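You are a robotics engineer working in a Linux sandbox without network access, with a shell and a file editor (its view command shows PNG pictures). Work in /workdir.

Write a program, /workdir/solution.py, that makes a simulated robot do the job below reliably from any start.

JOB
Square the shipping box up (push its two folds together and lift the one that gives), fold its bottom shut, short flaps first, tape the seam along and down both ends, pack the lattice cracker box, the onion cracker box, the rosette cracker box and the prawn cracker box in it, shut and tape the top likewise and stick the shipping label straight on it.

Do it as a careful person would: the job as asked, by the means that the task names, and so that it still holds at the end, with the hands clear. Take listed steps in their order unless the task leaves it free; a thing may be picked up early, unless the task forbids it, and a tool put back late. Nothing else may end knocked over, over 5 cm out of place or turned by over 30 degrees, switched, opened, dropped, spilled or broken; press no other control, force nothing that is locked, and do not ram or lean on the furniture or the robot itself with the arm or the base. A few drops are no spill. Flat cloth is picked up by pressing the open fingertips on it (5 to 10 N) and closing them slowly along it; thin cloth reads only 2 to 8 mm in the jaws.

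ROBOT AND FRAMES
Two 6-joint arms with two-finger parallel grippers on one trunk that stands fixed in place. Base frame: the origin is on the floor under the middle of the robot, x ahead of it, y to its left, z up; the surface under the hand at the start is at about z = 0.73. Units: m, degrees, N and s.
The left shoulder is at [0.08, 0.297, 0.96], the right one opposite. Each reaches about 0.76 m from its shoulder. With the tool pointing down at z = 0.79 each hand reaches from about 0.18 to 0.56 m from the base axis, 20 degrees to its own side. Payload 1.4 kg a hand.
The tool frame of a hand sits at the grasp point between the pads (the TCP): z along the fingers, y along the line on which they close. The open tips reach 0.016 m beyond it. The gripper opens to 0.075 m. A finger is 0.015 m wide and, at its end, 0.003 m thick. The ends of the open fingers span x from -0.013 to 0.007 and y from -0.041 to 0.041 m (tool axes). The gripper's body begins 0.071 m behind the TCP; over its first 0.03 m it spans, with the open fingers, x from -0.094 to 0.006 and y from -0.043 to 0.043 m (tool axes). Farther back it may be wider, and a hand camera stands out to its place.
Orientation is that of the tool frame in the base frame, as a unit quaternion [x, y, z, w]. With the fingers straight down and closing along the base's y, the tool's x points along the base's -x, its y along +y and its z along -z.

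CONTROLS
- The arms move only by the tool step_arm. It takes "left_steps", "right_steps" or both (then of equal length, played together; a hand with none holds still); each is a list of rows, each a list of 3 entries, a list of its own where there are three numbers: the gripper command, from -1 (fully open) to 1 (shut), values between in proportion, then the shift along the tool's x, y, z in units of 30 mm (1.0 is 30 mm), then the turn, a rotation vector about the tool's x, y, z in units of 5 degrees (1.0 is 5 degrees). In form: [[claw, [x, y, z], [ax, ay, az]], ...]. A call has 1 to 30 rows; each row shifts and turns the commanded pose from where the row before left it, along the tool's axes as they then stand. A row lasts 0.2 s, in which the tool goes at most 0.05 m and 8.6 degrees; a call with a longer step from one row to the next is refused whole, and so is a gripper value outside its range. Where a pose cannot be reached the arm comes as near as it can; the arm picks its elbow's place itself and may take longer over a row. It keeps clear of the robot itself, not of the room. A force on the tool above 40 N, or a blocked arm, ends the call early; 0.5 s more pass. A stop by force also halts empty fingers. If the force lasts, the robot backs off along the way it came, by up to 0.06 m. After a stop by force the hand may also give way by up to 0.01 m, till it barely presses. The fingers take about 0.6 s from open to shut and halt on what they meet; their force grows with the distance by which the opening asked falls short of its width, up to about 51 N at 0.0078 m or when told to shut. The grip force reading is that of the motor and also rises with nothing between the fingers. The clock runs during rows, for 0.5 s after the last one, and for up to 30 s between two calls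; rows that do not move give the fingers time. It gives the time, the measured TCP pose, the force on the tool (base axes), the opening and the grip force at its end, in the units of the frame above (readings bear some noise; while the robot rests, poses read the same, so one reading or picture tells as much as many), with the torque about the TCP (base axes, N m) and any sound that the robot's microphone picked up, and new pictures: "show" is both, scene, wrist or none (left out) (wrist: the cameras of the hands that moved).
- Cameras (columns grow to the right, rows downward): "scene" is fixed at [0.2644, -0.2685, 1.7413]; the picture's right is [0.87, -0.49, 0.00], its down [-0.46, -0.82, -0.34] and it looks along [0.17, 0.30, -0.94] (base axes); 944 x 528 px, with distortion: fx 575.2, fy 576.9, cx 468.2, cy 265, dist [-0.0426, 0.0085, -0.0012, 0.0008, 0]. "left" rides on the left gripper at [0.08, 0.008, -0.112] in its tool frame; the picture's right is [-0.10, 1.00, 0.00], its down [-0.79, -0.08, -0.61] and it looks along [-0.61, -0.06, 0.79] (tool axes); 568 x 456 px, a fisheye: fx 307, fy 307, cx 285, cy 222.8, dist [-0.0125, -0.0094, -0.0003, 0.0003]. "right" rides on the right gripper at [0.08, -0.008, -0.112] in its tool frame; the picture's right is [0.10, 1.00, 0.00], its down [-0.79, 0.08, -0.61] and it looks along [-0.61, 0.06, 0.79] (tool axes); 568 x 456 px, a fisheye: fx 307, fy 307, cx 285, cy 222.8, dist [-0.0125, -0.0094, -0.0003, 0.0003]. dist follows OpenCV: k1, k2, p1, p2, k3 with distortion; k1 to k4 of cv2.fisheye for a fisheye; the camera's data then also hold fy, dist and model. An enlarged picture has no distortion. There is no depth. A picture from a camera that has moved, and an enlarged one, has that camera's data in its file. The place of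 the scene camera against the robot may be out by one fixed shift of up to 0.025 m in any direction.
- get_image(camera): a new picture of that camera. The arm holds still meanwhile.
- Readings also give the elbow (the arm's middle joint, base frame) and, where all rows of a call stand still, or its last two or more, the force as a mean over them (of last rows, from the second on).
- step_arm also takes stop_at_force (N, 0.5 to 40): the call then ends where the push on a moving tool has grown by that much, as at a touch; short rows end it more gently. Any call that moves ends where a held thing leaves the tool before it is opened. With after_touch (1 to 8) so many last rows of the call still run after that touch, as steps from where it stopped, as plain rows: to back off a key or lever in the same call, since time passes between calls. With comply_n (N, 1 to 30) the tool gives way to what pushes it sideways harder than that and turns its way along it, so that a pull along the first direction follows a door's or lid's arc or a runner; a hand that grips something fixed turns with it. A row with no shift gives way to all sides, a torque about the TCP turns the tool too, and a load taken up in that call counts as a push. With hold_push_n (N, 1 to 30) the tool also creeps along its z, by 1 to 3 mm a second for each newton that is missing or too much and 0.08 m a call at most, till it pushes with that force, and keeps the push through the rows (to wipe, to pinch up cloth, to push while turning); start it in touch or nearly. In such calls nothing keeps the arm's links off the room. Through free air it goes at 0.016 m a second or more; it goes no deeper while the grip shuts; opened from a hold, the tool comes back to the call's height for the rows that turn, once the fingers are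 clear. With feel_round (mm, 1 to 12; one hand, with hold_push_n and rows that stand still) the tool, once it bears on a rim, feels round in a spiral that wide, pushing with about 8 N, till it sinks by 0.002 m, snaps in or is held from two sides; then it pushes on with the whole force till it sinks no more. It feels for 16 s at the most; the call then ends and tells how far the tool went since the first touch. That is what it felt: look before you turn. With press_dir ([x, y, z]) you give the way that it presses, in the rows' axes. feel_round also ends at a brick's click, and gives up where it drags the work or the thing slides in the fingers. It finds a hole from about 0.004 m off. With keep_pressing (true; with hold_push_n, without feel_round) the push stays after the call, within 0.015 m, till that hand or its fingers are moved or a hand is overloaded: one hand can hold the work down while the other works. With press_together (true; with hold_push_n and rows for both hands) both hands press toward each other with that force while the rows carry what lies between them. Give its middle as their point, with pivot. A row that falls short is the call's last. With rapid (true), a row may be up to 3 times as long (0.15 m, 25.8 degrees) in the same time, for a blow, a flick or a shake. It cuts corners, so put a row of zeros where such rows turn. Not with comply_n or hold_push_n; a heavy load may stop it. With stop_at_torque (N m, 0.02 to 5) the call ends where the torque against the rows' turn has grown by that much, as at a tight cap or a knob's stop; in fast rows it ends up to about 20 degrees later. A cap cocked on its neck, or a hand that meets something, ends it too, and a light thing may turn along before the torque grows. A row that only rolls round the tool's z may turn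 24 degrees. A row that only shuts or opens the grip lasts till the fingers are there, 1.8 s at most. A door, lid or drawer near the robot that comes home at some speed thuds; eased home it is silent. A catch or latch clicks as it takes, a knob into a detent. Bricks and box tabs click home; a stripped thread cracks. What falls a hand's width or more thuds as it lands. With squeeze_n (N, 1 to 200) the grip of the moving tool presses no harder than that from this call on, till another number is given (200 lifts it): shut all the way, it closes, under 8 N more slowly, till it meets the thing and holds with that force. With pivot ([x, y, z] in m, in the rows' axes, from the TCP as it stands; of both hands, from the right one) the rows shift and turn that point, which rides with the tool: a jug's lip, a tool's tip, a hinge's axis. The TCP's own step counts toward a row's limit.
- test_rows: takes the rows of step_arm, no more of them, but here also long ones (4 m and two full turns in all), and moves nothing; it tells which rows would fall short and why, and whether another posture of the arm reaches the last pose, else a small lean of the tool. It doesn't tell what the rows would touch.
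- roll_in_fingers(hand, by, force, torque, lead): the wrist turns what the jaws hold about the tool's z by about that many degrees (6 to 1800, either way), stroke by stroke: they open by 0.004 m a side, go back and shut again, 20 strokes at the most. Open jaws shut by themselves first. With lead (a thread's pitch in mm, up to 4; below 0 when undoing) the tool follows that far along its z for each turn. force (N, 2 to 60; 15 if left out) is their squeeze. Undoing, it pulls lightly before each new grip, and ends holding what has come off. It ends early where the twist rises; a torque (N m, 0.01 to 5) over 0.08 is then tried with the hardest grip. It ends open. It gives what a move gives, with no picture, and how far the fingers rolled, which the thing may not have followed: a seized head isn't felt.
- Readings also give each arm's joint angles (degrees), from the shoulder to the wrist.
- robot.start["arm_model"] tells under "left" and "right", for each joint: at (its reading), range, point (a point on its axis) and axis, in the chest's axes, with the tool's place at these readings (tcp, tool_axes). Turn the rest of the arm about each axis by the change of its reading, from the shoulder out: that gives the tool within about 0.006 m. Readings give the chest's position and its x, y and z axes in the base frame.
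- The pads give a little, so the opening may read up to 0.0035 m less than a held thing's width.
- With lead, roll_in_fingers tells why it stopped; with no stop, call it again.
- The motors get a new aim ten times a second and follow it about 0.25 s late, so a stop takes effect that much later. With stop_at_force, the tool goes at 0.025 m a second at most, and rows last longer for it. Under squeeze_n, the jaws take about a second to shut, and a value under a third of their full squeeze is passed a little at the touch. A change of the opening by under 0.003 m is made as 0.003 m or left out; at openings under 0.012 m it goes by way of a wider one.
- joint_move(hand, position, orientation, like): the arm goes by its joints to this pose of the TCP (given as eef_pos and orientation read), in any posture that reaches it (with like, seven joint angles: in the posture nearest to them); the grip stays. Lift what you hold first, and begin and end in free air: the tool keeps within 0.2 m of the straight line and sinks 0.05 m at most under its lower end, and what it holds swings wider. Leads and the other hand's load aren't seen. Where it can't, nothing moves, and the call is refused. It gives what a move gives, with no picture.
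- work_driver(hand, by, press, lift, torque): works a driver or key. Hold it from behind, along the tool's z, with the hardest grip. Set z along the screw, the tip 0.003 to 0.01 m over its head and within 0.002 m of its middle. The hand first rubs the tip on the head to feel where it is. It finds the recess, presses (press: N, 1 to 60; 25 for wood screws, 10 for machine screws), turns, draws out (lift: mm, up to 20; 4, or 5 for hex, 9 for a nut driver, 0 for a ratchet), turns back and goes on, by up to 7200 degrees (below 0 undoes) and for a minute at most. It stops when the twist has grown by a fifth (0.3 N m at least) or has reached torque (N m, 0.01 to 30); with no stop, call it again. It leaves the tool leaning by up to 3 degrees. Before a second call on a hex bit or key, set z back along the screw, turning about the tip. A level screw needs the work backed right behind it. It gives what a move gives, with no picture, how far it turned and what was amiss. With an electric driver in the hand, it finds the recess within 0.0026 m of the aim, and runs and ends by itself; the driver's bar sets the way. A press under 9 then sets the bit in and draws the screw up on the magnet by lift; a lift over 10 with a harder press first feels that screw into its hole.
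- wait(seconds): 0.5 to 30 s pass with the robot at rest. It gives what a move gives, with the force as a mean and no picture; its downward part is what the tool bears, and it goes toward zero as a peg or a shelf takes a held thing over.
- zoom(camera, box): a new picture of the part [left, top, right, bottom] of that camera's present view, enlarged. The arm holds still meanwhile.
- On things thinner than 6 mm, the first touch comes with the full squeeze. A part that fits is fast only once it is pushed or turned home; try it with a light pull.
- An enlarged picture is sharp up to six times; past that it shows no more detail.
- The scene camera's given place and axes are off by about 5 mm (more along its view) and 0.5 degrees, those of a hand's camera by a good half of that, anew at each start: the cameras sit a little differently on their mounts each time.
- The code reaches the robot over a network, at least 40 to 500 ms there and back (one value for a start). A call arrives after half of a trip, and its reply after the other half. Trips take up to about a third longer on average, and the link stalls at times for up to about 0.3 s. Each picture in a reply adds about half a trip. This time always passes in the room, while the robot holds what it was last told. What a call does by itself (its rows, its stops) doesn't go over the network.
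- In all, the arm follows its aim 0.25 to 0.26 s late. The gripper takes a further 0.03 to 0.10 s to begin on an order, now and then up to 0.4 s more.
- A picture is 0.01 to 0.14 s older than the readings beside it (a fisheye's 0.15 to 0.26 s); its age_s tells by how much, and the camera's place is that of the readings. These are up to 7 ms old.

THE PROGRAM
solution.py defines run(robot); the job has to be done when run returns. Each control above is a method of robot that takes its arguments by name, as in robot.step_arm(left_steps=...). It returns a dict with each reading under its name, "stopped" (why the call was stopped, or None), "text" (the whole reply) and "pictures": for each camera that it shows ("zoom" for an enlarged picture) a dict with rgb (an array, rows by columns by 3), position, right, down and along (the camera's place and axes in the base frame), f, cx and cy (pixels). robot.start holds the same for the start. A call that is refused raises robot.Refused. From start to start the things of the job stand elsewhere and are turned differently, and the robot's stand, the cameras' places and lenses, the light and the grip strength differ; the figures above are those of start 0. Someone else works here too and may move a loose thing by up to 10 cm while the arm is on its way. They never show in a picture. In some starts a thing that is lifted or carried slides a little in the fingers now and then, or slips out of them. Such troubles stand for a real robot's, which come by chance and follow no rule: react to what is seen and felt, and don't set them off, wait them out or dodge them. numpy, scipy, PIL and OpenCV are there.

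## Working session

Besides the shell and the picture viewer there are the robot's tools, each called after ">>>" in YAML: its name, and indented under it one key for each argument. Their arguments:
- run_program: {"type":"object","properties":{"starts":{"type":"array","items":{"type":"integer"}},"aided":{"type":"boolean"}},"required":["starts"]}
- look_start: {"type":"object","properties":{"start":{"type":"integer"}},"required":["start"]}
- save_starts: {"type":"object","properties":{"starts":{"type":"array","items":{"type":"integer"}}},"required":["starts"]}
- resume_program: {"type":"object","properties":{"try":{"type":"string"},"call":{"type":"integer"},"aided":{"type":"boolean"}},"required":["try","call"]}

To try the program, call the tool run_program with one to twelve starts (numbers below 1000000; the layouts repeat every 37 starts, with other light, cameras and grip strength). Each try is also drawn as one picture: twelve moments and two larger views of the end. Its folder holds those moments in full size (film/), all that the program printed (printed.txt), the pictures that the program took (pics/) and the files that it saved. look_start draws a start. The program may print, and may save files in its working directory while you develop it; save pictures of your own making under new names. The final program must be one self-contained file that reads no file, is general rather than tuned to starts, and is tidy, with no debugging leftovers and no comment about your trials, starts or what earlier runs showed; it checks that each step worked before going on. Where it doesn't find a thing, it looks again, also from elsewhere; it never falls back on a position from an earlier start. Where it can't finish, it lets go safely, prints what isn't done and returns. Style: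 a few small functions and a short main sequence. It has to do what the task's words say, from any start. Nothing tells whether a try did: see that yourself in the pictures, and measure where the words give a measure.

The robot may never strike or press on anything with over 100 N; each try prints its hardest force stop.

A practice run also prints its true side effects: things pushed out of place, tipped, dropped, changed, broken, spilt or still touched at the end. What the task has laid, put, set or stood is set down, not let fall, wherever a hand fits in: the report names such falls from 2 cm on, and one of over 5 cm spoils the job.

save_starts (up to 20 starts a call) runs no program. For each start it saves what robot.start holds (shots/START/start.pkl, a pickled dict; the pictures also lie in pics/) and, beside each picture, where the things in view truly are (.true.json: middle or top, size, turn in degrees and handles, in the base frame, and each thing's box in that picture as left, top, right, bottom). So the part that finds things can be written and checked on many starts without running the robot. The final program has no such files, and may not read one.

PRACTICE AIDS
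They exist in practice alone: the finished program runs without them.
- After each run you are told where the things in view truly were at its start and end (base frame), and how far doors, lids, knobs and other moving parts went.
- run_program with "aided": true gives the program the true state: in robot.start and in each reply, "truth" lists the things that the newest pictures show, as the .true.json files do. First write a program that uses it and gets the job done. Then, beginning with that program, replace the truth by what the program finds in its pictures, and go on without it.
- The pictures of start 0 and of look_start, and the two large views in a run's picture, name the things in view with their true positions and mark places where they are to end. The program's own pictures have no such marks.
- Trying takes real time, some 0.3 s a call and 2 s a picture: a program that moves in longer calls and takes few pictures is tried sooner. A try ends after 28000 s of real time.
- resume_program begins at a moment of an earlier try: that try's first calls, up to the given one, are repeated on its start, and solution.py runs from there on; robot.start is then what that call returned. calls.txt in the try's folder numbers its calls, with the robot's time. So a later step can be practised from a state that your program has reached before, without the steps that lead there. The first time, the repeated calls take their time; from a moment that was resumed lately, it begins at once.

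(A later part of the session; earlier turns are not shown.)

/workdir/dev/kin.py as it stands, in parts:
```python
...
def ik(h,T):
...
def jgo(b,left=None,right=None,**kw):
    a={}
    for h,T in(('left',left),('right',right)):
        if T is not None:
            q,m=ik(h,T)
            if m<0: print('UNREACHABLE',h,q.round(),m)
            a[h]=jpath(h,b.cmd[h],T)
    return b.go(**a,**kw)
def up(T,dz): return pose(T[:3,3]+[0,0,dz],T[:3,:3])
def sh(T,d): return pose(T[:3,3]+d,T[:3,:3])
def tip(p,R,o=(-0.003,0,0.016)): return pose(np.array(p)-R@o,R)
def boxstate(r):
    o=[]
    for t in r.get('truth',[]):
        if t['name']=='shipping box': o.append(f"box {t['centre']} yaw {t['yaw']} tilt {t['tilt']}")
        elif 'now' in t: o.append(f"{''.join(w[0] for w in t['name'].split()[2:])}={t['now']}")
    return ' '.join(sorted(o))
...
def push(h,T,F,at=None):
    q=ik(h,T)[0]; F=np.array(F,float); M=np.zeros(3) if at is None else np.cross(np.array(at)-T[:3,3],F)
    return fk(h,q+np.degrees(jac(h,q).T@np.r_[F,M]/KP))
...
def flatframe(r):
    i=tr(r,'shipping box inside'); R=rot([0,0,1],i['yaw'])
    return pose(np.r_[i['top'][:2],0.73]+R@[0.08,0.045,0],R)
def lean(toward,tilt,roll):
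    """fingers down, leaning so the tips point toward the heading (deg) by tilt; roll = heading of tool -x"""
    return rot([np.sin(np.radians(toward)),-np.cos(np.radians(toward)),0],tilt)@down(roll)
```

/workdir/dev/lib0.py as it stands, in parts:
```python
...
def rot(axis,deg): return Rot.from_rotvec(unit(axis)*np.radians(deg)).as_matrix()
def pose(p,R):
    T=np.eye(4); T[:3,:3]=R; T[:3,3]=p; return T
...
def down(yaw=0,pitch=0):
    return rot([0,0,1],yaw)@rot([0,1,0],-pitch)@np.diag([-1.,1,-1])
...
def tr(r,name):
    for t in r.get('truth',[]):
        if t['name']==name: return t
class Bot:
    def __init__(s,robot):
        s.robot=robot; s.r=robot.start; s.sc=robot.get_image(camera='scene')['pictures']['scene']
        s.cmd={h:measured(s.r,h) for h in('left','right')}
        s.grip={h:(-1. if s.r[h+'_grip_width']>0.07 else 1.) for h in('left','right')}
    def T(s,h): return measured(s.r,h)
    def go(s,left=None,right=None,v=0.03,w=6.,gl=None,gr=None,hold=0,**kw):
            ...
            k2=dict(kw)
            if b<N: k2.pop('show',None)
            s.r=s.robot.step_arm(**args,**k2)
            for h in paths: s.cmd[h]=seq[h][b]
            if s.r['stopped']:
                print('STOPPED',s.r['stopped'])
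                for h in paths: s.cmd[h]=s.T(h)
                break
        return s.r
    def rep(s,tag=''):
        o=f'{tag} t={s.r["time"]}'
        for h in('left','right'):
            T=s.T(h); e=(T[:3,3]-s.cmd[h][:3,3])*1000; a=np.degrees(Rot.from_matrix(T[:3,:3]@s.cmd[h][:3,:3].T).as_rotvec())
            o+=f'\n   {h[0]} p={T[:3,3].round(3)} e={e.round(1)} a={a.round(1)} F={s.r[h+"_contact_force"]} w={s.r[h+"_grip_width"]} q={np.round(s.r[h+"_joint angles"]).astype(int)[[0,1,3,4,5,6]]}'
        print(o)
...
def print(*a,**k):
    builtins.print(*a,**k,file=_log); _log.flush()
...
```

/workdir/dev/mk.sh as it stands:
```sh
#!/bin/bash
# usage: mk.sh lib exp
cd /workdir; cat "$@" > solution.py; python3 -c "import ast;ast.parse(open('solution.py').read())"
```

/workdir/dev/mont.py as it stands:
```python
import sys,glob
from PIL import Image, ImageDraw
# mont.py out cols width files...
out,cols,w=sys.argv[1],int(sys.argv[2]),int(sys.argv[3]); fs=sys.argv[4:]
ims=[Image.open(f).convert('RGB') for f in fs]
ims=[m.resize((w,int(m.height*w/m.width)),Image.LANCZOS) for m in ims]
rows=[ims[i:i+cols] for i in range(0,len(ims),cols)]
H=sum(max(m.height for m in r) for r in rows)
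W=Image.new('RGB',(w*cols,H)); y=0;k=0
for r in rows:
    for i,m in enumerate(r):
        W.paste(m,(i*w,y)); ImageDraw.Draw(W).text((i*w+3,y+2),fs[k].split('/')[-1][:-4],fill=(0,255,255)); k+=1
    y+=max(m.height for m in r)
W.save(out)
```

View /workdir/pics/b.png

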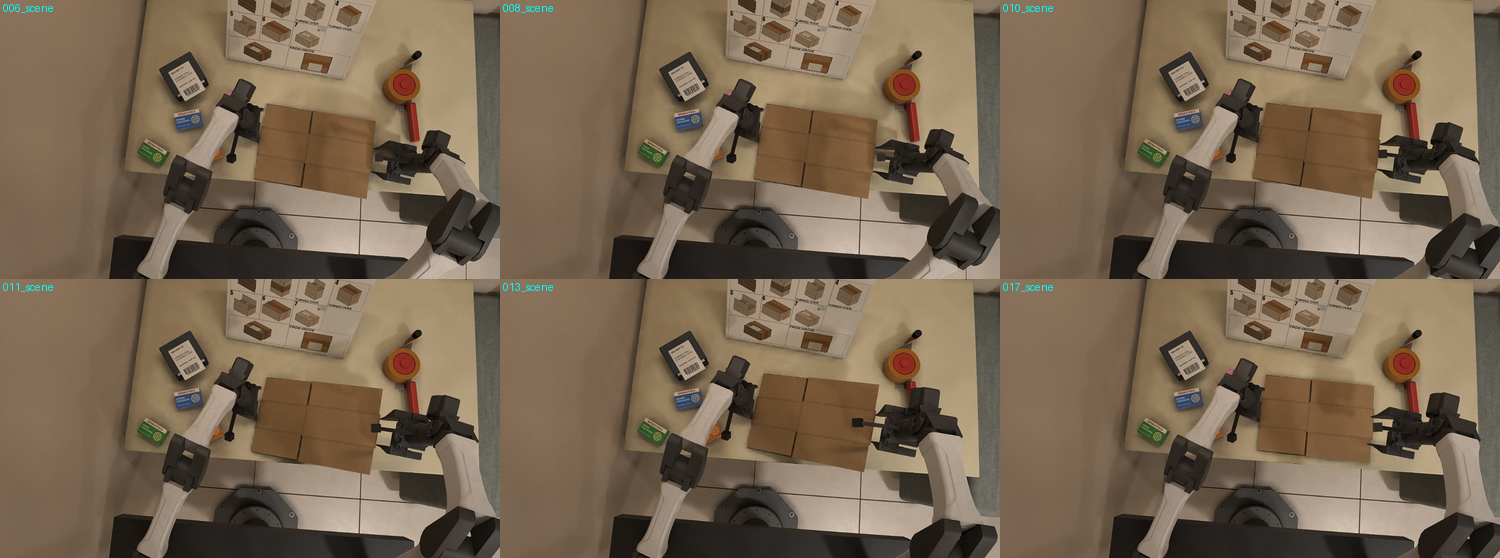

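```bash
cd /workdir; python3 - <<'EOF'
s=open('dev/lib0.py').read()
s=s.replace("""    def __init__(s,robot):
        s.robot=robot; s.r=robot.start; s.sc=robot.get_image(camera='scene')['pictures']['scene']
""","""    def __init__(s,robot,resume=None):
        s.robot=robot; s.r=robot.start; s.hist={}
        if resume:
            H=pickle.load(open(f'/workdir/runs/{resume}/cmds.pkl','rb')); s.hist=H
            t=max(k for k in H if k<=s.r['time']+1e-6); s.cmd,s.grip=H[t]; s.hist={k:v for k,v in H.items() if k<=t}
            s.cmd=dict(s.cmd); s.grip=dict(s.grip)
            s.sc=robot.get_image(camera='scene')['pictures']['scene']; return
        s.sc=robot.get_image(camera='scene')['pictures']['scene']
""")
s=s.replace("""                break
        return s.r""","""                break
        s.hist[s.r['time']]=(dict(s.cmd),dict(s.grip)); pickle.dump(s.hist,open('cmds.pkl','wb'))
        if 'short' in s.r['text']: print('SHORT',[l for l in s.r['text'].split('\\n') if 'short' in l])
        return s.r""")
s=s.replace("o=f'{tag} t={s.r[\"time\"]}'","o=f'{tag} t={s.r[\"time\"]} n={s.robot._n}'")
open('dev/lib0.py','w').write(s)
EOF
cat > dev/e6.py <<'EOF'
def run(robot):
    b=Bot(robot); F=flatframe(robot.start); yaw=tr(robot.start,'shipping box inside')['yaw']
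    P=lambda *p: F[:3,:3]@p+F[:3,3]; V=lambda *p: F[:3,:3]@p
    RL=lean(yaw,35,yaw); RR=lean(yaw+180,20,yaw)
    o=(0.006,0,0.016); ol=(-0.012,0,0.016)
    L=tip(P(-0.21,0,-0.003),RL,ol); R=tip(P(0.21,0,-0.003),RR,o)
    print(ik('left',L),ik('right',R))
    jgo(b,left=up(L,0.08),right=up(R,0.08),gl=-1,gr=-1); b.rep('above')
    b.go(left=L,right=R,v=0.015); b.rep('down'); print(boxstate(b.r))
    L=tip(P(-0.194,0,0),RL,ol); R=tip(P(0.192,0,0),RR,o)
    for f,z in[(6,0),(10,0),(10,0.025),(14,0.025),(18,0.025),(22,0.025),(26,0.025),(30,0.025),(34,0.025)]:
        b.go(left=push('left',L,V(f,0,-4)),right=push('right',up(R,z),V(-f,0,0)),v=0.005,hold=2); b.rep(f); print(boxstate(b.r))
        if np.linalg.norm(b.T('left')[:3,3]-b.T('right')[:3,3])<0.36: break
    r=robot.get_image(camera='scene'); print(boxstate(r))
    robot.get_image(camera='left');robot.get_image(camera='right')
EOF
dev/mk.sh dev/lib0.py dev/kin.py dev/e6.py
```

```text
(no output)
```

>>> run_program:
  starts: [25]
  aided: true

```text
start 25: the program ran to its end; ended at 33 s after 15 calls; force stops 1, the hardest at 40 N; side effects: order carton left is still touched; picture: runs/009_start25/film.png
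truly, at the start (base frame, m): shipping box middle [0.487, -0.078, 0.732], turned -96.0 degrees; lattice cracker box middle [0.438, 0.198, 0.749], turned -59.0 degrees; shipping box inside top [0.443, -0.074, 0.813], turned -96.0 degrees; onion cracker box middle [0.428, 0.38, 0.749], turned -116.0 degrees; rosette cracker box middle [0.608, 0.143, 0.749], turned 148.0 degrees; prawn cracker box middle [0.547, 0.274, 0.749], turned -74.0 degrees; shipping label middle [0.665, 0.283, 0.805], turned -54.0 degrees; shipping box left bottom flap middle [0.403, -0.04, 0.738], turned to 0.0 degrees (shut 90.0, open 0.0); shipping box front bottom flap middle [0.396, -0.069, 0.732], turned to 0.0 degrees (shut 90.0, open 0.0); shipping box back bottom flap middle [0.381, -0.229, 0.741], turned to 0.0 degrees (shut 90.0, open 0.0); shipping box left wall middle [0.49, -0.048, 0.738], turned to 2.0 degrees (shut 90.0, open 0.0); shipping box back wall middle [0.472, -0.238, 0.741], turned to 178.0 degrees (shut 90.0, open 0.0); label feeder middle [0.686, 0.298, 0.767], turned -54.0 degrees; shipping box left top flap middle [0.577, -0.057, 0.738], turned to 0.0 degrees (shut 90.0, open 0.0); shipping box front top flap middle [0.578, -0.087, 0.732], turned to 0.0 degrees (shut 90.0, open 0.0); shipping box back top flap middle [0.562, -0.247, 0.741], turned to 0.0 degrees (shut 90.0, open 0.0)
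truly, at the end (base frame, m): shipping box middle [0.479, -0.074, 0.732], turned -97.0 degrees; lattice cracker box middle [0.438, 0.198, 0.749], turned -59.0 degrees; shipping box inside top [0.435, -0.068, 0.813], turned -97.0 degrees; onion cracker box middle [0.428, 0.38, 0.749], turned -116.0 degrees; rosette cracker box middle [0.608, 0.143, 0.749], turned 148.0 degrees; prawn cracker box middle [0.547, 0.274, 0.749], turned -74.0 degrees; shipping label middle [0.665, 0.283, 0.805], turned -54.0 degrees; shipping box left wall middle [0.483, -0.044, 0.738], turned to 2.0 degrees (shut 90.0, open 0.0); shipping box back wall middle [0.46, -0.232, 0.741], turned to 178.0 degrees (shut 90.0, open 0.0); shipping box left top flap middle [0.569, -0.054, 0.738], turned to 0.2 degrees (shut 90.0, open 0.0); shipping box left bottom flap middle [0.396, -0.033, 0.738], turned to 0.0 degrees (shut 90.0, open 0.0); shipping box back top flap middle [0.55, -0.243, 0.741], turned to 0.1 degrees (shut 90.0, open 0.0); shipping box front top flap middle [0.57, -0.085, 0.732], turned to 0.0 degrees (shut 90.0, open 0.0); shipping box back bottom flap middle [0.369, -0.221, 0.741], turned to 0.1 degrees (shut 90.0, open 0.0); shipping box front bottom flap middle [0.388, -0.063, 0.732], turned to 0.1 degrees (shut 90.0, open 0.0); red tape gun middle [0.679, -0.447, 0.759], turned 6.0 degrees
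truly, parts that move: shipping box left bottom flap turns from 90 (shut) to 0 (open) degrees: 0 at the start, 0 to 0 on the way, 0 at the end; shipping box front bottom flap turns from 90 (shut) to 0 (open) degrees: 0 at the start, 0 to 0.1 on the way, 0.1 at the end; shipping box back bottom flap turns from 90 (shut) to 0 (open) degrees: 0 at the start, 0 to 0.1 on the way, 0.1 at the end; shipping box left wall turns from 90 (shut) to 0 (open) degrees: 2 at the start, 2 to 11.2 on the way, 2 at the end; shipping box back wall turns from 90 (shut) to 0 (open) degrees: 178 at the start, 168.8 to 178 on the way, 178 at the end; shipping box left top flap turns from 90 (shut) to 0 (open) degrees: 0 at the start, 0 to 0.5 on the way, 0.2 at the end; shipping box front top flap turns from 90 (shut) to 0 (open) degrees: 0 at the start, 0 to 0 on the way, 0 at the end; shipping box back top flap turns from 90 (shut) to 0 (open) degrees: 0 at the start, 0 to 0.1 on the way, 0.1 at the end
```

```bash
cd /workdir; d=$(ls -d runs/* | tail -1); echo $d; cut -c1-130 $d/log.txt;  python3 dev/mont.py pics/b.png 3 500 $(ls $d/pics/*.png | tail -3)
```

```text
runs/009_start25
(array([ 20.8685,  59.9802,  73.3293,  36.5046,  56.3326, -72.0423]), np.float64(44.568532772664774)) (array([-24.5008,  54.7576, 
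above t=6.3 n=3
   l p=[0.503 0.072 0.817] e=[-0.4  2.8  3.6] a=[ 0.3 -0.1  0.7] F=[-3.7, 0.7, 0.4] w=0.075 q=[ 21  51  70  49  57 -71]
   r p=[ 0.453 -0.376  0.822] e=[-3.   2.   1.9] a=[-0.2  0.   0.7] F=[-1.2, 0.5, 1.6] w=0.075 q=[-24  44  86  57  71  70]
down t=8.4 n=4
   l p=[0.507 0.07  0.752] e=[ 4.2  0.7 18.7] a=[ 0.3 -0.7  0.4] F=[-0.7, 1.4, 5.5] w=0.0749 q=[ 21  58  73  38  57 -72]
   r p=[ 0.457 -0.379  0.747] e=[ 1.  -1.1  7.3] a=[-0.4 -0.7  0.4] F=[0.2, -0.9, 3.9] w=0.075 q=[-24  54  88  44  71  70]
bbf=0.0 box [0.487, -0.078, 0.732] yaw -96.0 tilt 0 btf=0.0 bw=178.0 fbf=0.0 ftf=0.0 lbf=0.0 ltf=0.0 lw=2.0
STOPPED stopped in row 12 (left hand): the force on the tool passed its limit at 40 N (the readings are from after the stop); the 
6 t=11.4 n=5
   l p=[0.507 0.049 0.753] e=[0. 0. 0.] a=[0. 0. 0.] F=[-0.1, 0.6, 0.6] w=0.075 q=[ 23  58  72  36  56 -69]
   r p=[ 0.454 -0.342  0.747] e=[0. 0. 0.] a=[0. 0. 0.] F=[-0.3, -1.3, 1.1] w=0.075 q=[-21  54  90  44  68  73]
bbf=0.0 box [0.485, -0.064, 0.732] yaw -95.0 tilt 0 btf=0.0 bw=178.0 fbf=0.0 ftf=0.0 lbf=0.0 ltf=0.0 lw=2.0
10 t=14.7 n=6
   l p=[0.505 0.044 0.752] e=[21.2 37.6 13.2] a=[ 6.  -2.3  4.7] F=[-2.1, 8.1, 7.4] w=0.075 q=[ 23  58  72  36  56 -70]
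   r p=[ 0.454 -0.34   0.747] e=[  2.9 -23.2  -7.6] a=[-4.6 -0.7 -0.9] F=[-0.5, -5.7, -0.4] w=0.075 q=[-21  54  90  44  67  73]
bbf=0.0 box [0.485, -0.064, 0.732] yaw -95.0 tilt 0 btf=0.0 bw=178.0 fbf=0.0 ftf=0.0 lbf=0.0 ltf=0.0 lw=2.0
10 t=17.1 n=7
   l p=[0.505 0.045 0.752] e=[21.2 37.7 13.2] a=[ 6.  -2.3  4.5] F=[-1.7, 8.4, 7.7] w=0.075 q=[ 23  58  72  36  56 -70]
   r p=[ 0.452 -0.339  0.766] e=[  0.2 -21.7 -13.9] a=[-4.4 -0.2 -1. ] F=[-0.7, -7.0, -1.5] w=0.075 q=[-21  51  90  47  67  73]
bbf=0.0 box [0.485, -0.064, 0.736] yaw -95.0 tilt 2 btf=0.0 bw=178.0 fbf=0.0 ftf=0.0 lbf=0.0 ltf=0.0 lw=2.0
14 t=19.4 n=8
   l p=[0.505 0.042 0.752] e=[25.9 56.8  4.7] a=[ 9.6 -2.   6.5] F=[-0.4, 12.0, 8.2] w=0.075 q=[ 23  59  72  36  56 -70]
   r p=[ 0.453 -0.338  0.769] e=[  4.2 -36.8 -16.8] a=[-7.6 -0.9 -1.4] F=[-0.7, -9.5, -0.8] w=0.075 q=[-21  51  90  48  67  73]
bbf=0.0 box [0.485, -0.064, 0.737] yaw -96.0 tilt 3 btf=0.0 bw=178.0 fbf=0.0 ftf=0.0 lbf=0.0 ltf=0.0 lw=2.0
18 t=21.6 n=9
   l p=[0.505 0.041 0.753] e=[31.6 75.5 -4.2] a=[13.2 -1.7  8.8] F=[-1.3, 15.0, 7.3] w=0.075 q=[ 24  59  72  36  55 -70]
   r p=[ 0.453 -0.337  0.77 ] e=[  7.1 -51.4 -21.3] a=[-10.9  -1.7  -1.9] F=[-0.1, -12.9, -0.2] w=0.075 q=[-21  50  90  48  67  73
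bbf=0.0 box [0.485, -0.064, 0.738] yaw -96.0 tilt 3 btf=0.0 bw=178.0 fbf=0.0 ftf=0.0 lbf=0.0 ltf=0.0 lw=2.0
22 t=23.9 n=10
   l p=[0.505 0.038 0.754] e=[ 38.5  93.2 -13.9] a=[16.7 -1.7 11.1] F=[3.1, 18.7, 8.0] w=0.075 q=[ 24  59  72  36  55 -70]
   r p=[ 0.452 -0.336  0.772] e=[  9.7 -65.3 -26.4] a=[-14.1  -2.5  -2.3] F=[-1.2, -16.7, -0.2] w=0.075 q=[-21  50  90  48  67  73
bbf=0.0 box [0.485, -0.064, 0.738] yaw -96.0 tilt 3 btf=0.0 bw=178.0 fbf=0.0 ftf=0.0 lbf=0.0 ltf=0.0 lw=2.1
26 t=26.1 n=11
   l p=[0.505 0.035 0.755] e=[ 46.4 109.  -23.1] a=[19.7 -1.7 13.5] F=[1.1, 20.9, 7.7] w=0.075 q=[ 24  59  72  36  54 -70]
   r p=[ 0.453 -0.335  0.774] e=[ 14.  -78.2 -31.9] a=[-17.2  -3.1  -2.8] F=[-3.4, -19.9, 0.3] w=0.075 q=[-20  50  90  49  66  74]
bbf=0.0 box [0.484, -0.064, 0.738] yaw -96.0 tilt 3 btf=0.0 bw=177.9 fbf=0.0 ftf=0.0 lbf=0.0 ltf=0.0 lw=2.1
30 t=28.3 n=12
   l p=[0.505 0.033 0.756] e=[ 55.8 124.8 -33.8] a=[23.1 -1.7 16.4] F=[4.3, 25.5, 9.2] w=0.075 q=[ 24  59  72  35  54 -69]
   r p=[ 0.454 -0.333  0.776] e=[ 17.3 -89.8 -36.5] a=[-19.9  -4.2  -2.9] F=[-1.8, -23.5, 1.4] w=0.075 q=[-20  50  90  49  66  74]
bbf=0.0 box [0.484, -0.065, 0.732] yaw -96.0 tilt 0 btf=0.0 bw=168.8 fbf=0.0 ftf=0.0 lbf=0.0 ltf=0.5 lw=11.2
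STOPPED stopped in row 7 (left hand): the arm was blocked (hand on something outside); the commanded pose is now the measured one
34 t=31.1 n=13
   l p=[0.501 0.038 0.755] e=[0. 0. 0.] a=[0. 0. 0.] F=[-1.9, 0.7, 1.8] w=0.075 q=[ 24  58  71  37  57 -69]
   r p=[ 0.456 -0.34   0.774] e=[0. 0. 0.] a=[0. 0. 0.] F=[-0.2, -0.5, -0.2] w=0.075 q=[-20  50  90  48  69  74]
bbf=0.1 box [0.478, -0.07, 0.732] yaw -97.0 tilt 0 btf=0.1 bw=178.0 fbf=0.1 ftf=0.0 lbf=0.0 ltf=0.2 lw=2.0
bbf=0.1 box [0.479, -0.073, 0.732] yaw -97.0 tilt 0 btf=0.1 bw=178.0 fbf=0.1 ftf=0.0 lbf=0.0 ltf=0.2 lw=2.0
```

View /workdir/pics/b.png

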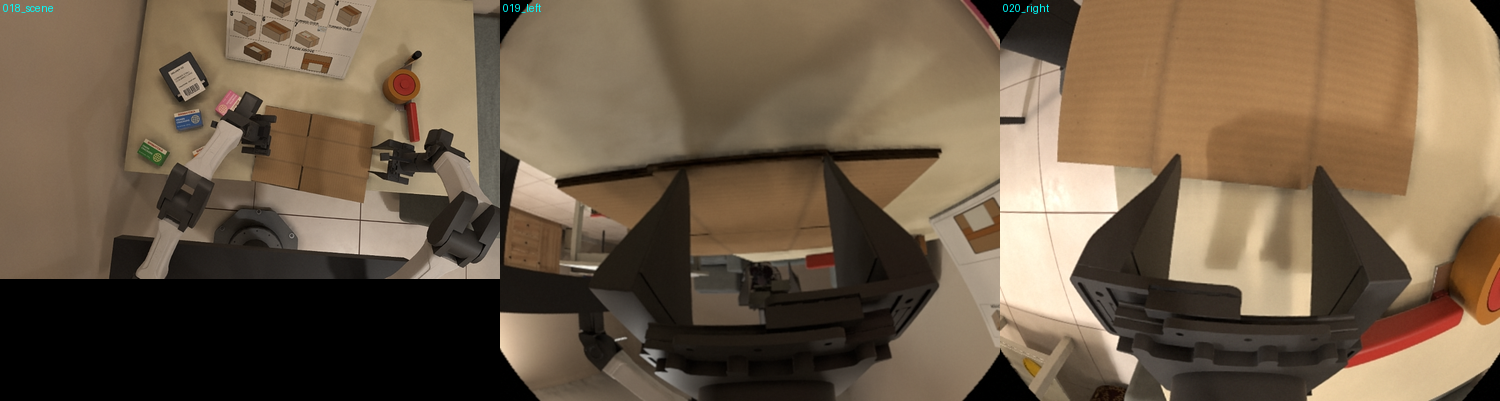

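```bash
cd /workdir; cat runs/009_start25/calls.txt | tail -6
cat > dev/e7.py <<'EOF'
def run(robot):
    b=Bot(robot,'009_start25'); yaw=-96; F=pose([0.476,-0.145,0.73],rot([0,0,1],yaw))
    P=lambda *p: F[:3,:3]@p+F[:3,3]; V=lambda *p: F[:3,:3]@p
    L=b.T('left'); R0=b.T('right'); RR=R0[:3,:3]
    o=(0.006,0,0.016); p0=R0[:3,3]+RR@o; t0=np.radians(11.2)
    for a,f in[(15,12),(25,8),(40,5),(60,4),(75,4),(90,3),(100,3)]:
        t=np.radians(a)
        b.go(left=push('left',L,V(f,0,-3)),right=push('right',tip(p0+V(0.162*(np.cos(t)-np.cos(t0)),0,0.162*(np.sin(t)-np.sin(t0))),RR,o),V(-f,0,0)),v=0.015); b.rep(a); print(boxstate(b.r))
    robot.get_image(camera='scene')
    for k in range(3):
        b.go(right=sh(b.cmd['right'],V(0.04,0,-0.01)),v=0.01); b.rep('rel'); print(boxstate(b.r))
    print(boxstate(robot.get_image(camera='scene')))
    print(boxstate(robot.wait(seconds=10)))
EOF
dev/mk.sh dev/lib0.py dev/kin.py dev/e7.py
```

```text
10 26.1 s step_arm
11 28.3 s step_arm
12 31.1 s step_arm
13 31.4 s get_image
14 31.9 s get_image
15 32.4 s get_image
```

>>> resume_program:
  try: "runs/009_start25"
  call: 12
  aided: true

```text
start 25: the program ran to its end; ended at 60 s after 14 calls; force stops 1, the hardest at 40 N; side effects: order carton left is still touched; picture: runs/010_start25/film.png
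truly, at the start (base frame, m): shipping box middle [0.487, -0.078, 0.732], turned -96.0 degrees; lattice cracker box middle [0.438, 0.198, 0.749], turned -59.0 degrees; shipping box inside top [0.443, -0.074, 0.813], turned -96.0 degrees; onion cracker box middle [0.428, 0.38, 0.749], turned -116.0 degrees; rosette cracker box middle [0.608, 0.143, 0.749], turned 148.0 degrees; prawn cracker box middle [0.547, 0.274, 0.749], turned -74.0 degrees; shipping label middle [0.665, 0.283, 0.805], turned -54.0 degrees; shipping box left bottom flap middle [0.403, -0.04, 0.738], turned to 0.0 degrees (shut 90.0, open 0.0); shipping box front bottom flap middle [0.396, -0.069, 0.732], turned to 0.0 degrees (shut 90.0, open 0.0); shipping box back bottom flap middle [0.381, -0.229, 0.741], turned to 0.0 degrees (shut 90.0, open 0.0); shipping box left wall middle [0.49, -0.048, 0.738], turned to 2.0 degrees (shut 90.0, open 0.0); shipping box back wall middle [0.472, -0.238, 0.741], turned to 178.0 degrees (shut 90.0, open 0.0); label feeder middle [0.686, 0.298, 0.767], turned -54.0 degrees; shipping box left top flap middle [0.577, -0.057, 0.738], turned to 0.0 degrees (shut 90.0, open 0.0); shipping box front top flap middle [0.578, -0.087, 0.732], turned to 0.0 degrees (shut 90.0, open 0.0); shipping box back top flap middle [0.562, -0.247, 0.741], turned to 0.0 degrees (shut 90.0, open 0.0)
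truly, at the end (base frame, m): shipping box middle [0.479, -0.076, 0.732], turned -97.0 degrees; lattice cracker box middle [0.438, 0.198, 0.749], turned -59.0 degrees; shipping box inside top [0.435, -0.07, 0.813], turned -97.0 degrees; onion cracker box middle [0.428, 0.38, 0.749], turned -116.0 degrees; rosette cracker box middle [0.608, 0.143, 0.749], turned 148.0 degrees; prawn cracker box middle [0.547, 0.274, 0.749], turned -74.0 degrees; shipping label middle [0.665, 0.283, 0.805], turned -54.0 degrees; shipping box left wall middle [0.483, -0.046, 0.738], turned to 2.0 degrees (shut 90.0, open 0.0); shipping box left top flap middle [0.57, -0.056, 0.738], turned to 0.2 degrees (shut 90.0, open 0.0); shipping box left bottom flap middle [0.396, -0.035, 0.738], turned to 0.0 degrees (shut 90.0, open 0.0); shipping box front top flap middle [0.57, -0.087, 0.732], turned to 0.0 degrees (shut 90.0, open 0.0); shipping box front bottom flap middle [0.389, -0.064, 0.732], turned to 0.1 degrees (shut 90.0, open 0.0); shipping box back wall middle [0.46, -0.234, 0.741], turned to 178.0 degrees (shut 90.0, open 0.0); shipping box back top flap middle [0.551, -0.245, 0.741], turned to 0.1 degrees (shut 90.0, open 0.0); shipping box back bottom flap middle [0.369, -0.223, 0.741], turned to 0.1 degrees (shut 90.0, open 0.0); red tape gun middle [0.679, -0.447, 0.759], turned 6.0 degrees
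truly, parts that move: shipping box left bottom flap turns from 90 (shut) to 0 (open) degrees: 0 at the start, 0 to 0 on the way, 0 at the end; shipping box front bottom flap turns from 90 (shut) to 0 (open) degrees: 0 at the start, 0 to 0.1 on the way, 0.1 at the end; shipping box back bottom flap turns from 90 (shut) to 0 (open) degrees: 0 at the start, 0 to 0.1 on the way, 0.1 at the end; shipping box left wall turns from 90 (shut) to 0 (open) degrees: 2 at the start, 2 to 11.2 on the way, 2 at the end; shipping box back wall turns from 90 (shut) to 0 (open) degrees: 178 at the start, 168.8 to 178 on the way, 178 at the end; shipping box left top flap turns from 90 (shut) to 0 (open) degrees: 0 at the start, 0 to 0.5 on the way, 0.2 at the end; shipping box front top flap turns from 90 (shut) to 0 (open) degrees: 0 at the start, 0 to 0 on the way, 0 at the end; shipping box back top flap turns from 90 (shut) to 0 (open) degrees: 0 at the start, 0 to 0.1 on the way, 0.1 at the end
```

```bash
cd /workdir; d=$(ls -d runs/* | tail -1); echo $d; cut -c1-130 $d/log.txt;  python3 dev/mont.py pics/b.png 2 750 $(ls $d/pics/*scene.png | tail -2)
```

```text
runs/010_start25
15 t=33.4 n=3
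   l p=[ 0.488 -0.025  0.774] e=[ 5.3 -2.9  7. ] a=[-2.6 -0.3  0.4] F=[-4.4, 1.5, -0.4] w=0.075 q=[ 28  58  72  31  46 -69]
   r p=[ 0.45  -0.286  0.803] e=[-0.3  3.9  2.9] a=[ 3.   0.5 -0.5] F=[2.1, -1.1, -0.2] w=0.075 q=[-17  50  90  54  57  74]
bbf=0.1 box [0.479, -0.076, 0.732] yaw -97.0 tilt 0 btf=0.1 bw=178.0 fbf=0.1 ftf=0.0 lbf=0.0 ltf=0.2 lw=2.0
25 t=34.7 n=4
   l p=[ 0.493 -0.012  0.77 ] e=[  5.6 -11.7  12.1] a=[-4.4 -0.9 -0.6] F=[-0.3, 1.3, 1.3] w=0.075 q=[ 27  58  71  32  48 -69]
   r p=[ 0.451 -0.289  0.825] e=[-2.9  6.8  3.5] a=[4.3 0.3 0. ] F=[1.4, -1.2, -0.9] w=0.075 q=[-17  46  90  57  58  74]
bbf=0.1 box [0.479, -0.076, 0.732] yaw -97.0 tilt 0 btf=0.1 bw=178.0 fbf=0.1 ftf=0.0 lbf=0.0 ltf=0.2 lw=2.0
40 t=36.1 n=5
   l p=[0.497 0.004 0.763] e=[  7.1 -12.5  11.2] a=[-4.5 -1.2 -0.5] F=[-1.3, -0.6, 0.5] w=0.075 q=[ 26  59  72  33  50 -69]
   r p=[ 0.456 -0.282  0.856] e=[-2.8  3.7  2.4] a=[ 4.2  0.5 -0.1] F=[1.4, -1.0, -0.6] w=0.075 q=[-15  41  89  60  60  78]
bbf=0.1 box [0.479, -0.076, 0.732] yaw -97.0 tilt 0 btf=0.1 bw=178.0 fbf=0.1 ftf=0.0 lbf=0.0 ltf=0.2 lw=2.0
60 t=37.8 n=6
   l p=[0.496 0.006 0.761] e=[  5.3 -15.9  11.6] a=[-5.  -1.1 -0.9] F=[-1.3, -0.2, -0.1] w=0.075 q=[ 26  59  72  33  51 -69]
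   r p=[ 0.461 -0.246  0.895] e=[-3.   0.9  6.5] a=[ 4.3  0.5 -0.1] F=[0.8, -0.8, -0.7] w=0.075 q=[-10  36  88  62  60  84]
bbf=0.1 box [0.479, -0.076, 0.732] yaw -97.0 tilt 0 btf=0.1 bw=178.0 fbf=0.1 ftf=0.0 lbf=0.0 ltf=0.2 lw=2.0
75 t=39.2 n=7
   l p=[0.496 0.006 0.761] e=[  5.3 -15.8  11.6] a=[-5.  -1.1 -0.9] F=[0.0, -0.1, 1.6] w=0.075 q=[ 26  59  72  33  51 -69]
   r p=[ 0.467 -0.208  0.91 ] e=[-1.4  0.8  5.6] a=[ 3.9  1.  -0. ] F=[-0.1, 0.0, -0.4] w=0.075 q=[-4 34 86 62 60 90]
bbf=0.1 box [0.479, -0.076, 0.732] yaw -97.0 tilt 0 btf=0.1 bw=178.0 fbf=0.1 ftf=0.0 lbf=0.0 ltf=0.2 lw=2.0
90 t=40.7 n=8
   l p=[0.497 0.007 0.761] e=[  5.  -20.7  13.6] a=[-5.9 -1.2 -1.3] F=[0.1, -1.3, 1.9] w=0.075 q=[ 26  59  72  33  51 -69]
   r p=[ 0.468 -0.17   0.918] e=[-5.1  0.1  9.2] a=[4.4 1.5 0.1] F=[-0.4, -1.3, -0.4] w=0.075 q=[ 1 33 86 61 60 96]
bbf=0.1 box [0.479, -0.076, 0.732] yaw -97.0 tilt 0 btf=0.1 bw=178.0 fbf=0.1 ftf=0.0 lbf=0.0 ltf=0.2 lw=2.0
100 t=41.9 n=9
   l p=[0.497 0.007 0.761] e=[  5.  -20.6  13.5] a=[-5.9 -1.2 -1.3] F=[0.1, -1.2, 2.4] w=0.075 q=[ 26  59  72  33  51 -69]
   r p=[ 0.471 -0.142  0.921] e=[-5.4  0.5 14. ] a=[3.9 1.4 0.2] F=[-0.5, 0.0, -1.6] w=0.075 q=[  6  33  85  59  61 101]
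bbf=0.1 box [0.479, -0.076, 0.732] yaw -97.0 tilt 0 btf=0.1 bw=178.0 fbf=0.1 ftf=0.0 lbf=0.0 ltf=0.2 lw=2.0
rel t=44.2 n=11
   l p=[0.497 0.007 0.761] e=[  5.1 -20.5  13.5] a=[-5.9 -1.2 -1.3] F=[-0.3, -1.5, 1.6] w=0.075 q=[ 26  59  72  33  51 -69]
   r p=[ 0.472 -0.178  0.914] e=[ 0.3  4.4 17. ] a=[ 3.7 -0.1  0. ] F=[1.1, 0.7, 0.6] w=0.075 q=[ 0 33 87 59 61 95]
bbf=0.1 box [0.479, -0.076, 0.732] yaw -97.0 tilt 0 btf=0.1 bw=178.0 fbf=0.1 ftf=0.0 lbf=0.0 ltf=0.2 lw=2.0
rel t=46.1 n=12
   l p=[0.497 0.007 0.761] e=[  5.1 -20.4  13.5] a=[-5.9 -1.2 -1.3] F=[-3.0, -0.7, 1.9] w=0.075 q=[ 26  59  72  33  51 -69]
   r p=[ 0.471 -0.218  0.906] e=[ 2.6  4.3 19. ] a=[ 3.5 -1.   0. ] F=[-0.2, 0.6, 0.1] w=0.075 q=[-5 33 88 60 61 89]
bbf=0.1 box [0.479, -0.076, 0.732] yaw -97.0 tilt 0 btf=0.1 bw=178.0 fbf=0.1 ftf=0.0 lbf=0.0 ltf=0.2 lw=2.0
rel t=48.0 n=13
   l p=[0.497 0.007 0.761] e=[  5.2 -20.3  13.5] a=[-5.9 -1.2 -1.3] F=[-1.5, -0.7, 2.3] w=0.075 q=[ 26  59  72  33  51 -69]
   r p=[ 0.466 -0.258  0.892] e=[ 1.8  3.1 15. ] a=[ 3.7 -1.   0. ] F=[-0.4, 0.4, 0.1] w=0.075 q=[-11  35  88  61  61  82]
bbf=0.1 box [0.479, -0.076, 0.732] yaw -97.0 tilt 0 btf=0.1 bw=178.0 fbf=0.1 ftf=0.0 lbf=0.0 ltf=0.2 lw=2.0
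bbf=0.1 box [0.479, -0.076, 0.732] yaw -97.0 tilt 0 btf=0.1 bw=178.0 fbf=0.1 ftf=0.0 lbf=0.0 ltf=0.2 lw=2.0
bbf=0.1 box [0.479, -0.076, 0.732] yaw -97.0 tilt 0 btf=0.1 bw=178.0 fbf=0.1 ftf=0.0 lbf=0.0 ltf=0.2 lw=2.0
```

View /workdir/pics/b.png

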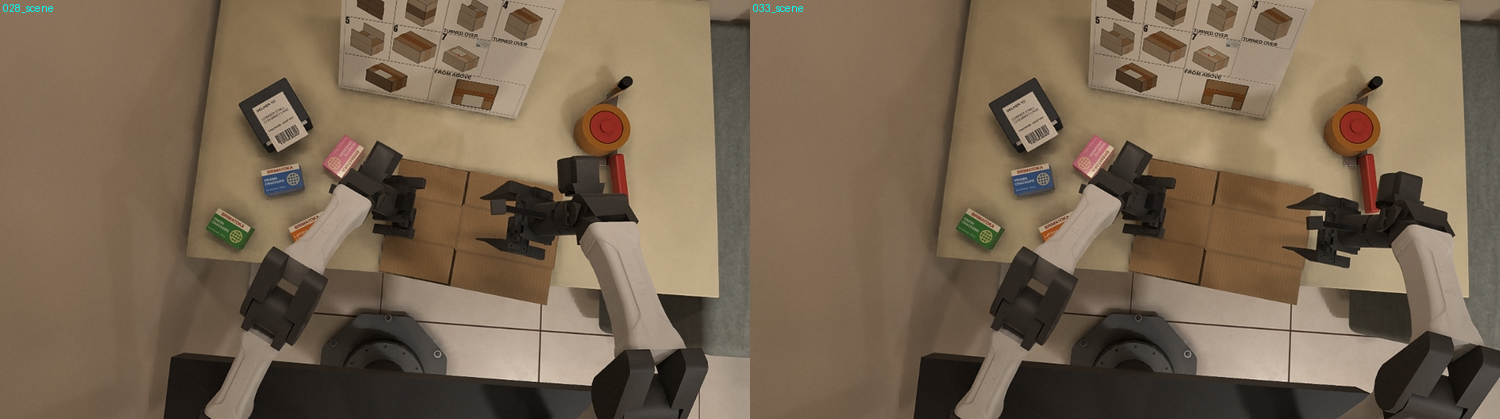

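```bash
cd /workdir; sed -i 's/n={s.robot._n}/n={s.robot._n-1}/' dev/lib0.py; dev/mk.sh dev/lib0.py dev/kin.py dev/e7.py
```

```text
(no output)
```

>>> resume_program:
  try: "runs/009_start25"
  call: 11
  aided: true

```text
start 25: the program ran to its end; ended at 57 s after 14 calls; force stops 1, the hardest at 40 N; side effects: order carton right is still touched; order carton back is still touched; order carton left is still touched; picture: runs/011_start25/film.png
truly, at the start (base frame, m): shipping box middle [0.487, -0.078, 0.732], turned -96.0 degrees; lattice cracker box middle [0.438, 0.198, 0.749], turned -59.0 degrees; shipping box inside top [0.443, -0.074, 0.813], turned -96.0 degrees; onion cracker box middle [0.428, 0.38, 0.749], turned -116.0 degrees; rosette cracker box middle [0.608, 0.143, 0.749], turned 148.0 degrees; prawn cracker box middle [0.547, 0.274, 0.749], turned -74.0 degrees; shipping label middle [0.665, 0.283, 0.805], turned -54.0 degrees; shipping box left bottom flap middle [0.403, -0.04, 0.738], turned to 0.0 degrees (shut 90.0, open 0.0); shipping box front bottom flap middle [0.396, -0.069, 0.732], turned to 0.0 degrees (shut 90.0, open 0.0); shipping box back bottom flap middle [0.381, -0.229, 0.741], turned to 0.0 degrees (shut 90.0, open 0.0); shipping box left wall middle [0.49, -0.048, 0.738], turned to 2.0 degrees (shut 90.0, open 0.0); shipping box back wall middle [0.472, -0.238, 0.741], turned to 178.0 degrees (shut 90.0, open 0.0); label feeder middle [0.686, 0.298, 0.767], turned -54.0 degrees; shipping box left top flap middle [0.577, -0.057, 0.738], turned to 0.0 degrees (shut 90.0, open 0.0); shipping box front top flap middle [0.578, -0.087, 0.732], turned to 0.0 degrees (shut 90.0, open 0.0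); shipping box back top flap middle [0.562, -0.247, 0.741], turned to 0.0 degrees (shut 90.0, open 0.0)
truly, at the end (base frame, m): shipping box middle [0.484, -0.072, 0.732], turned -96.0 degrees; lattice cracker box middle [0.438, 0.198, 0.749], turned -59.0 degrees; shipping box inside top [0.439, -0.068, 0.813], turned -96.0 degrees; onion cracker box middle [0.428, 0.38, 0.749], turned -116.0 degrees; rosette cracker box middle [0.608, 0.143, 0.749], turned 148.0 degrees; prawn cracker box middle [0.547, 0.274, 0.749], turned -74.0 degrees; shipping label middle [0.665, 0.283, 0.805], turned -54.0 degrees; shipping box left wall middle [0.492, 0.005, 0.807], turned to 65.1 degrees (shut 90.0, open 0.0); shipping box right wall middle [0.469, -0.217, 0.805], turned to 65.1 degrees (shut 90.0, open 0.0); shipping box left top flap middle [0.579, -0.004, 0.807], turned to 0.9 degrees (shut 90.0, open 0.0); shipping box left bottom flap middle [0.405, 0.014, 0.807], turned to 0.0 degrees (shut 90.0, open 0.0); shipping box back wall middle [0.477, -0.139, 0.881], turned to 115.0 degrees (shut 90.0, open 0.0); shipping box right bottom flap middle [0.382, -0.208, 0.805], turned to -0.0 degrees (shut 90.0, open 0.0); shipping box right top flap middle [0.555, -0.226, 0.805], turned to -0.0 degrees (shut 90.0, open 0.0); shipping box front top flap middle [0.575, -0.082, 0.732], turned to 0.1 degrees (shut 90.0, open 0.0); shipping box back bottom flap middle [0.386, -0.13, 0.881], turned to 0.0 degrees (shut 90.0, open 0.0)
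truly, parts that move: shipping box left bottom flap turns from 90 (shut) to 0 (open) degrees: 0 at the start, 0 to 0 on the way, 0 at the end; shipping box front bottom flap turns from 90 (shut) to 0 (open) degrees: 0 at the start, 0 to 0.1 on the way, 0.1 at the end; shipping box back bottom flap turns from 90 (shut) to 0 (open) degrees: 0 at the start, 0 to 0 on the way, 0 at the end; shipping box left wall turns from 90 (shut) to 0 (open) degrees: 2 at the start, 2 to 86.2 on the way, 65.1 at the end; shipping box back wall turns from 90 (shut) to 0 (open) degrees: 178 at the start, 93.8 to 178 on the way, 115 at the end; shipping box left top flap turns from 90 (shut) to 0 (open) degrees: 0 at the start, 0 to 0.9 on the way, 0.9 at the end; shipping box front top flap turns from 90 (shut) to 0 (open) degrees: 0 at the start, 0 to 0.1 on the way, 0.1 at the end; shipping box back top flap turns from 90 (shut) to 0 (open) degrees: 0 at the start, 0 to 0 on the way, 0 at the end
```

```bash
cd /workdir; d=$(ls -d runs/* | tail -1); echo $d; cut -c1-90 $d/log.txt | grep -v '^   l'; tail -16 $d/calls.txt | tr '\n' ';';  python3 dev/mont.py pics/b.png 2 750 $(ls $d/pics/*scene.png | tail -2)
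```

```text
runs/011_start25
15 t=30.9 n=2
   r p=[ 0.454 -0.335  0.781] e=[  6.1 -50.5 -21.8] a=[-10.2  -1.7  -1.9] F=[-0.2, -12.8, 
bbf=0.0 box [0.484, -0.065, 0.732] yaw -96.0 tilt 0 btf=0.0 bw=166.9 fbf=0.0 ftf=0.0 lbf=0
25 t=32.1 n=3
   r p=[ 0.455 -0.327  0.807] e=[  3.6 -37.  -16.5] a=[-7.2 -0.8 -1.6] F=[-0.7, -9.2, 0.2]
bbf=0.0 box [0.484, -0.065, 0.732] yaw -96.0 tilt 0 btf=0.0 bw=156.8 fbf=0.0 ftf=0.0 lbf=0
40 t=33.6 n=4
   r p=[ 0.458 -0.305  0.845] e=[  2.3 -25.7 -10.9] a=[-4.8 -0.3 -1.6] F=[0.4, -7.3, 0.8] 
bbf=0.0 box [0.484, -0.065, 0.732] yaw -96.0 tilt 0 btf=0.0 bw=140.8 fbf=0.0 ftf=0.1 lbf=0
60 t=35.2 n=5
   r p=[ 0.464 -0.255  0.885] e=[  2.5 -14.8  -5.5] a=[-1.9 -0.3 -1.3] F=[-1.1, -3.1, -0.3
bbf=0.0 box [0.484, -0.066, 0.732] yaw -96.0 tilt 0 btf=0.0 bw=116.7 fbf=0.0 ftf=0.1 lbf=0
75 t=36.7 n=6
   r p=[ 0.466 -0.232  0.896] e=[  0.9 -30.8 -11.1] a=[-4.2  0.1 -1.5] F=[-0.8, -9.5, 0.2]
bbf=0.0 box [0.484, -0.068, 0.732] yaw -96.0 tilt 0 btf=0.0 bw=107.4 fbf=0.0 ftf=0.1 lbf=0
90 t=38.2 n=7
   r p=[ 0.473 -0.212  0.902] e=[  2.8 -48.5  -9.3] a=[-7.6 -0.2 -1.7] F=[-1.1, -13.9, 5.8
bbf=0.0 box [0.485, -0.068, 0.732] yaw -96.0 tilt 0 btf=0.0 bw=100.4 fbf=0.1 ftf=0.1 lbf=0
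100 t=39.4 n=8
   r p=[ 0.474 -0.193  0.905] e=[  1.1 -57.8  -4.5] a=[-9.2 -0.1 -2.2] F=[-1.0, -17.4, 7.9
bbf=0.0 box [0.485, -0.068, 0.732] yaw -96.0 tilt 0 btf=0.0 bw=93.8 fbf=0.1 ftf=0.1 lbf=0.
rel t=41.8 n=10
   r p=[ 0.468 -0.207  0.902] e=[ -1.2 -31.8   3. ] a=[-6.7 -0.1 -1.8] F=[0.0, -12.0, 6.6]
bbf=0.0 box [0.485, -0.068, 0.732] yaw -96.0 tilt 0 btf=0.0 bw=98.3 lbf=0.0 ltf=0.9 lw=81.
rel t=43.6 n=11
   r p=[ 0.466 -0.231  0.896] e=[  1.3 -16.    7. ] a=[-3.6 -0.6 -1.4] F=[-0.2, -6.4, 5.5]
bbf=0.0 box [0.484, -0.068, 0.732] yaw -96.0 tilt 0 bw=106.5 ftf=0.1 lbf=0.0 ltf=0.9 lw=73
rel t=45.5 n=12
   r p=[ 0.463 -0.258  0.887] e=[ 1.7 -3.7  7.3] a=[-0.5 -0.7 -1.2] F=[-2.8, -1.1, 2.6] w=
bbf=0.0 box [0.484, -0.072, 0.732] yaw -96.0 tilt 0 bw=115.0 ftf=0.1 lbf=0.0 ltf=0.9 lw=65
bbf=0.0 box [0.484, -0.072, 0.732] yaw -96.0 tilt 0 bw=115.0 ftf=0.1 lbf=0.0 ltf=0.9 lw=65
bbf=0.0 box [0.484, -0.072, 0.732] yaw -96.0 tilt 0 bw=115.0 ftf=0.1 lbf=0.0 ltf=0.9 lw=65
10 26.1 s step_arm;11 28.3 s step_arm;12 28.7 s get_image;13 30.9 s step_arm;14 32.1 s step_arm;15 33.6 s step_arm;16 35.2 s step_arm;17 36.7 s step_arm;18 38.2 s step_arm;19 39.4 s step_arm;20 39.8 s get_image;21 41.8 s step_arm;22 43.6 s step_arm;23 45.5 s step_arm;24 45.8 s get_image;25 56.8 s wait;
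```

View /workdir/pics/b.png

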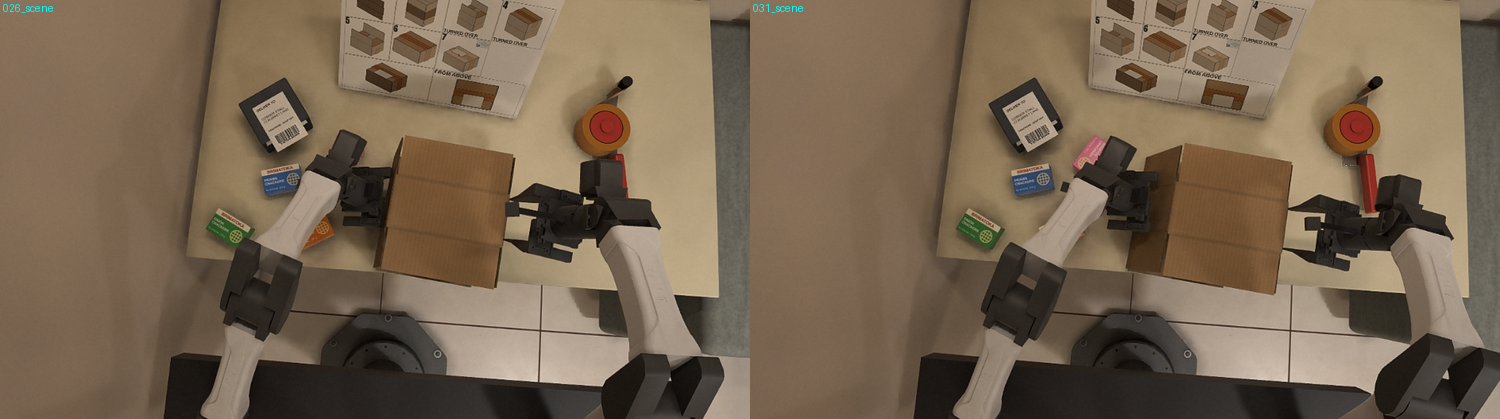

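```bash
cd /workdir; cat >> dev/kin.py <<'EOF'
def boxframe(r):
    t=tr(r,'shipping box'); return pose([t['centre'][0],t['centre'][1],0.73],rot([0,0,1],t['yaw']))
def boxstate(r):
    o={};s=''
    for t in r.get('truth',[]):
        if t['name']=='shipping box': s=f"box {t['centre']} yaw {t['yaw']} tilt {t['tilt']}"
        elif 'now' in t: o[''.join(w[0] for w in t['name'].split()[2:])]=t['now']
    w=o.get('lw',o.get('rw',180-o.get('bw',np.nan)))
    return f"{s} wall {w} bot(l,r,f,b) {[o.get(k+'bf') for k in 'lrfb']} top {[o.get(k+'tf') for k in 'lrfb']}"
def rep2(b,tag,hs=('left','right')):
    o=f'{tag} t={b.r["time"]}'
    for h in hs:
        T=b.T(h); o+=f' | {h[0]} {T[:3,3].round(3)} e={((T[:3,3]-b.cmd[h][:3,3])*1000).round().astype(int)} F={np.round(b.r[h+"_contact_force"]).astype(int)} w={b.r[h+"_grip_width"]*1000:.0f}'
    print(o+'\n     '+boxstate(b.r))
def sync(b,h,T):
    q=ik(h,T)[0]
    b.r=b.robot.joint_move(hand=h,position=T[:3,3].tolist(),orientation=Rot.from_matrix(T[:3,:3]).as_quat().tolist(),like=[q[0],q[1],0,q[2],q[3],q[4],q[5]]); b.cmd[h]=T
EOF
cat > dev/e8.py <<'EOF'
def run(robot):
    b=Bot(robot,'011_start25'); F=boxframe(robot.start); yaw=-96
    P=lambda *p: F[:3,:3]@p+F[:3,3]; V=lambda *p: F[:3,:3]@p
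    b.go(right=sh(b.cmd['right'],V(0.07,0,-0.04)),v=0.01); rep2(b,'rel')
    b.go(left=sh(b.cmd['left'],V(-0.03,0,0.02)),right=sh(b.cmd['right'],V(0.05,0,0.0)),v=0.01,show='scene'); rep2(b,'rel')
    print(boxstate(robot.wait(seconds=10)))
    b.go(left=up(b.cmd['left'],0.15),right=up(b.cmd['right'],0.05))
    r=robot.get_image(camera='scene'); F=boxframe(r)
    RL=down(-35,55)
    L=tip(P(-0.02,-0.085,0.0),RL,(0.007,0,0.016)); print(ik('left',L))
    jgo(b,left=sh(L,V(-0.06,-0.09,0.12)),gl=1,gr=1)
    b.go(left=[sh(L,V(-0.02,-0.08,0.03)),up(L,0.02),up(L,-0.012)],v=0.015,show='both'); rep2(b,'pin')
    RR=lean(yaw+180,50,yaw+90)
    jgo(b,right=tip(P(0.27,0,0.12),RR))
    for a in[50,70,90,105,120]:
        t=np.radians(a)
        b.go(right=tip(P(0.11+0.14/np.tan(t) if a<91 else 0.11+0.12/np.tan(t),0,0.12),RR),v=0.015); rep2(b,a)
    robot.get_image(camera='scene')
    b.go(right=tip(P(0.22,0,0.13),RR),v=0.015,show='scene'); rep2(b,'rel')
    print(boxstate(robot.wait(seconds=20)))
EOF
dev/mk.sh dev/lib0.py dev/kin.py dev/e8.py
```

```text
(no output)
```

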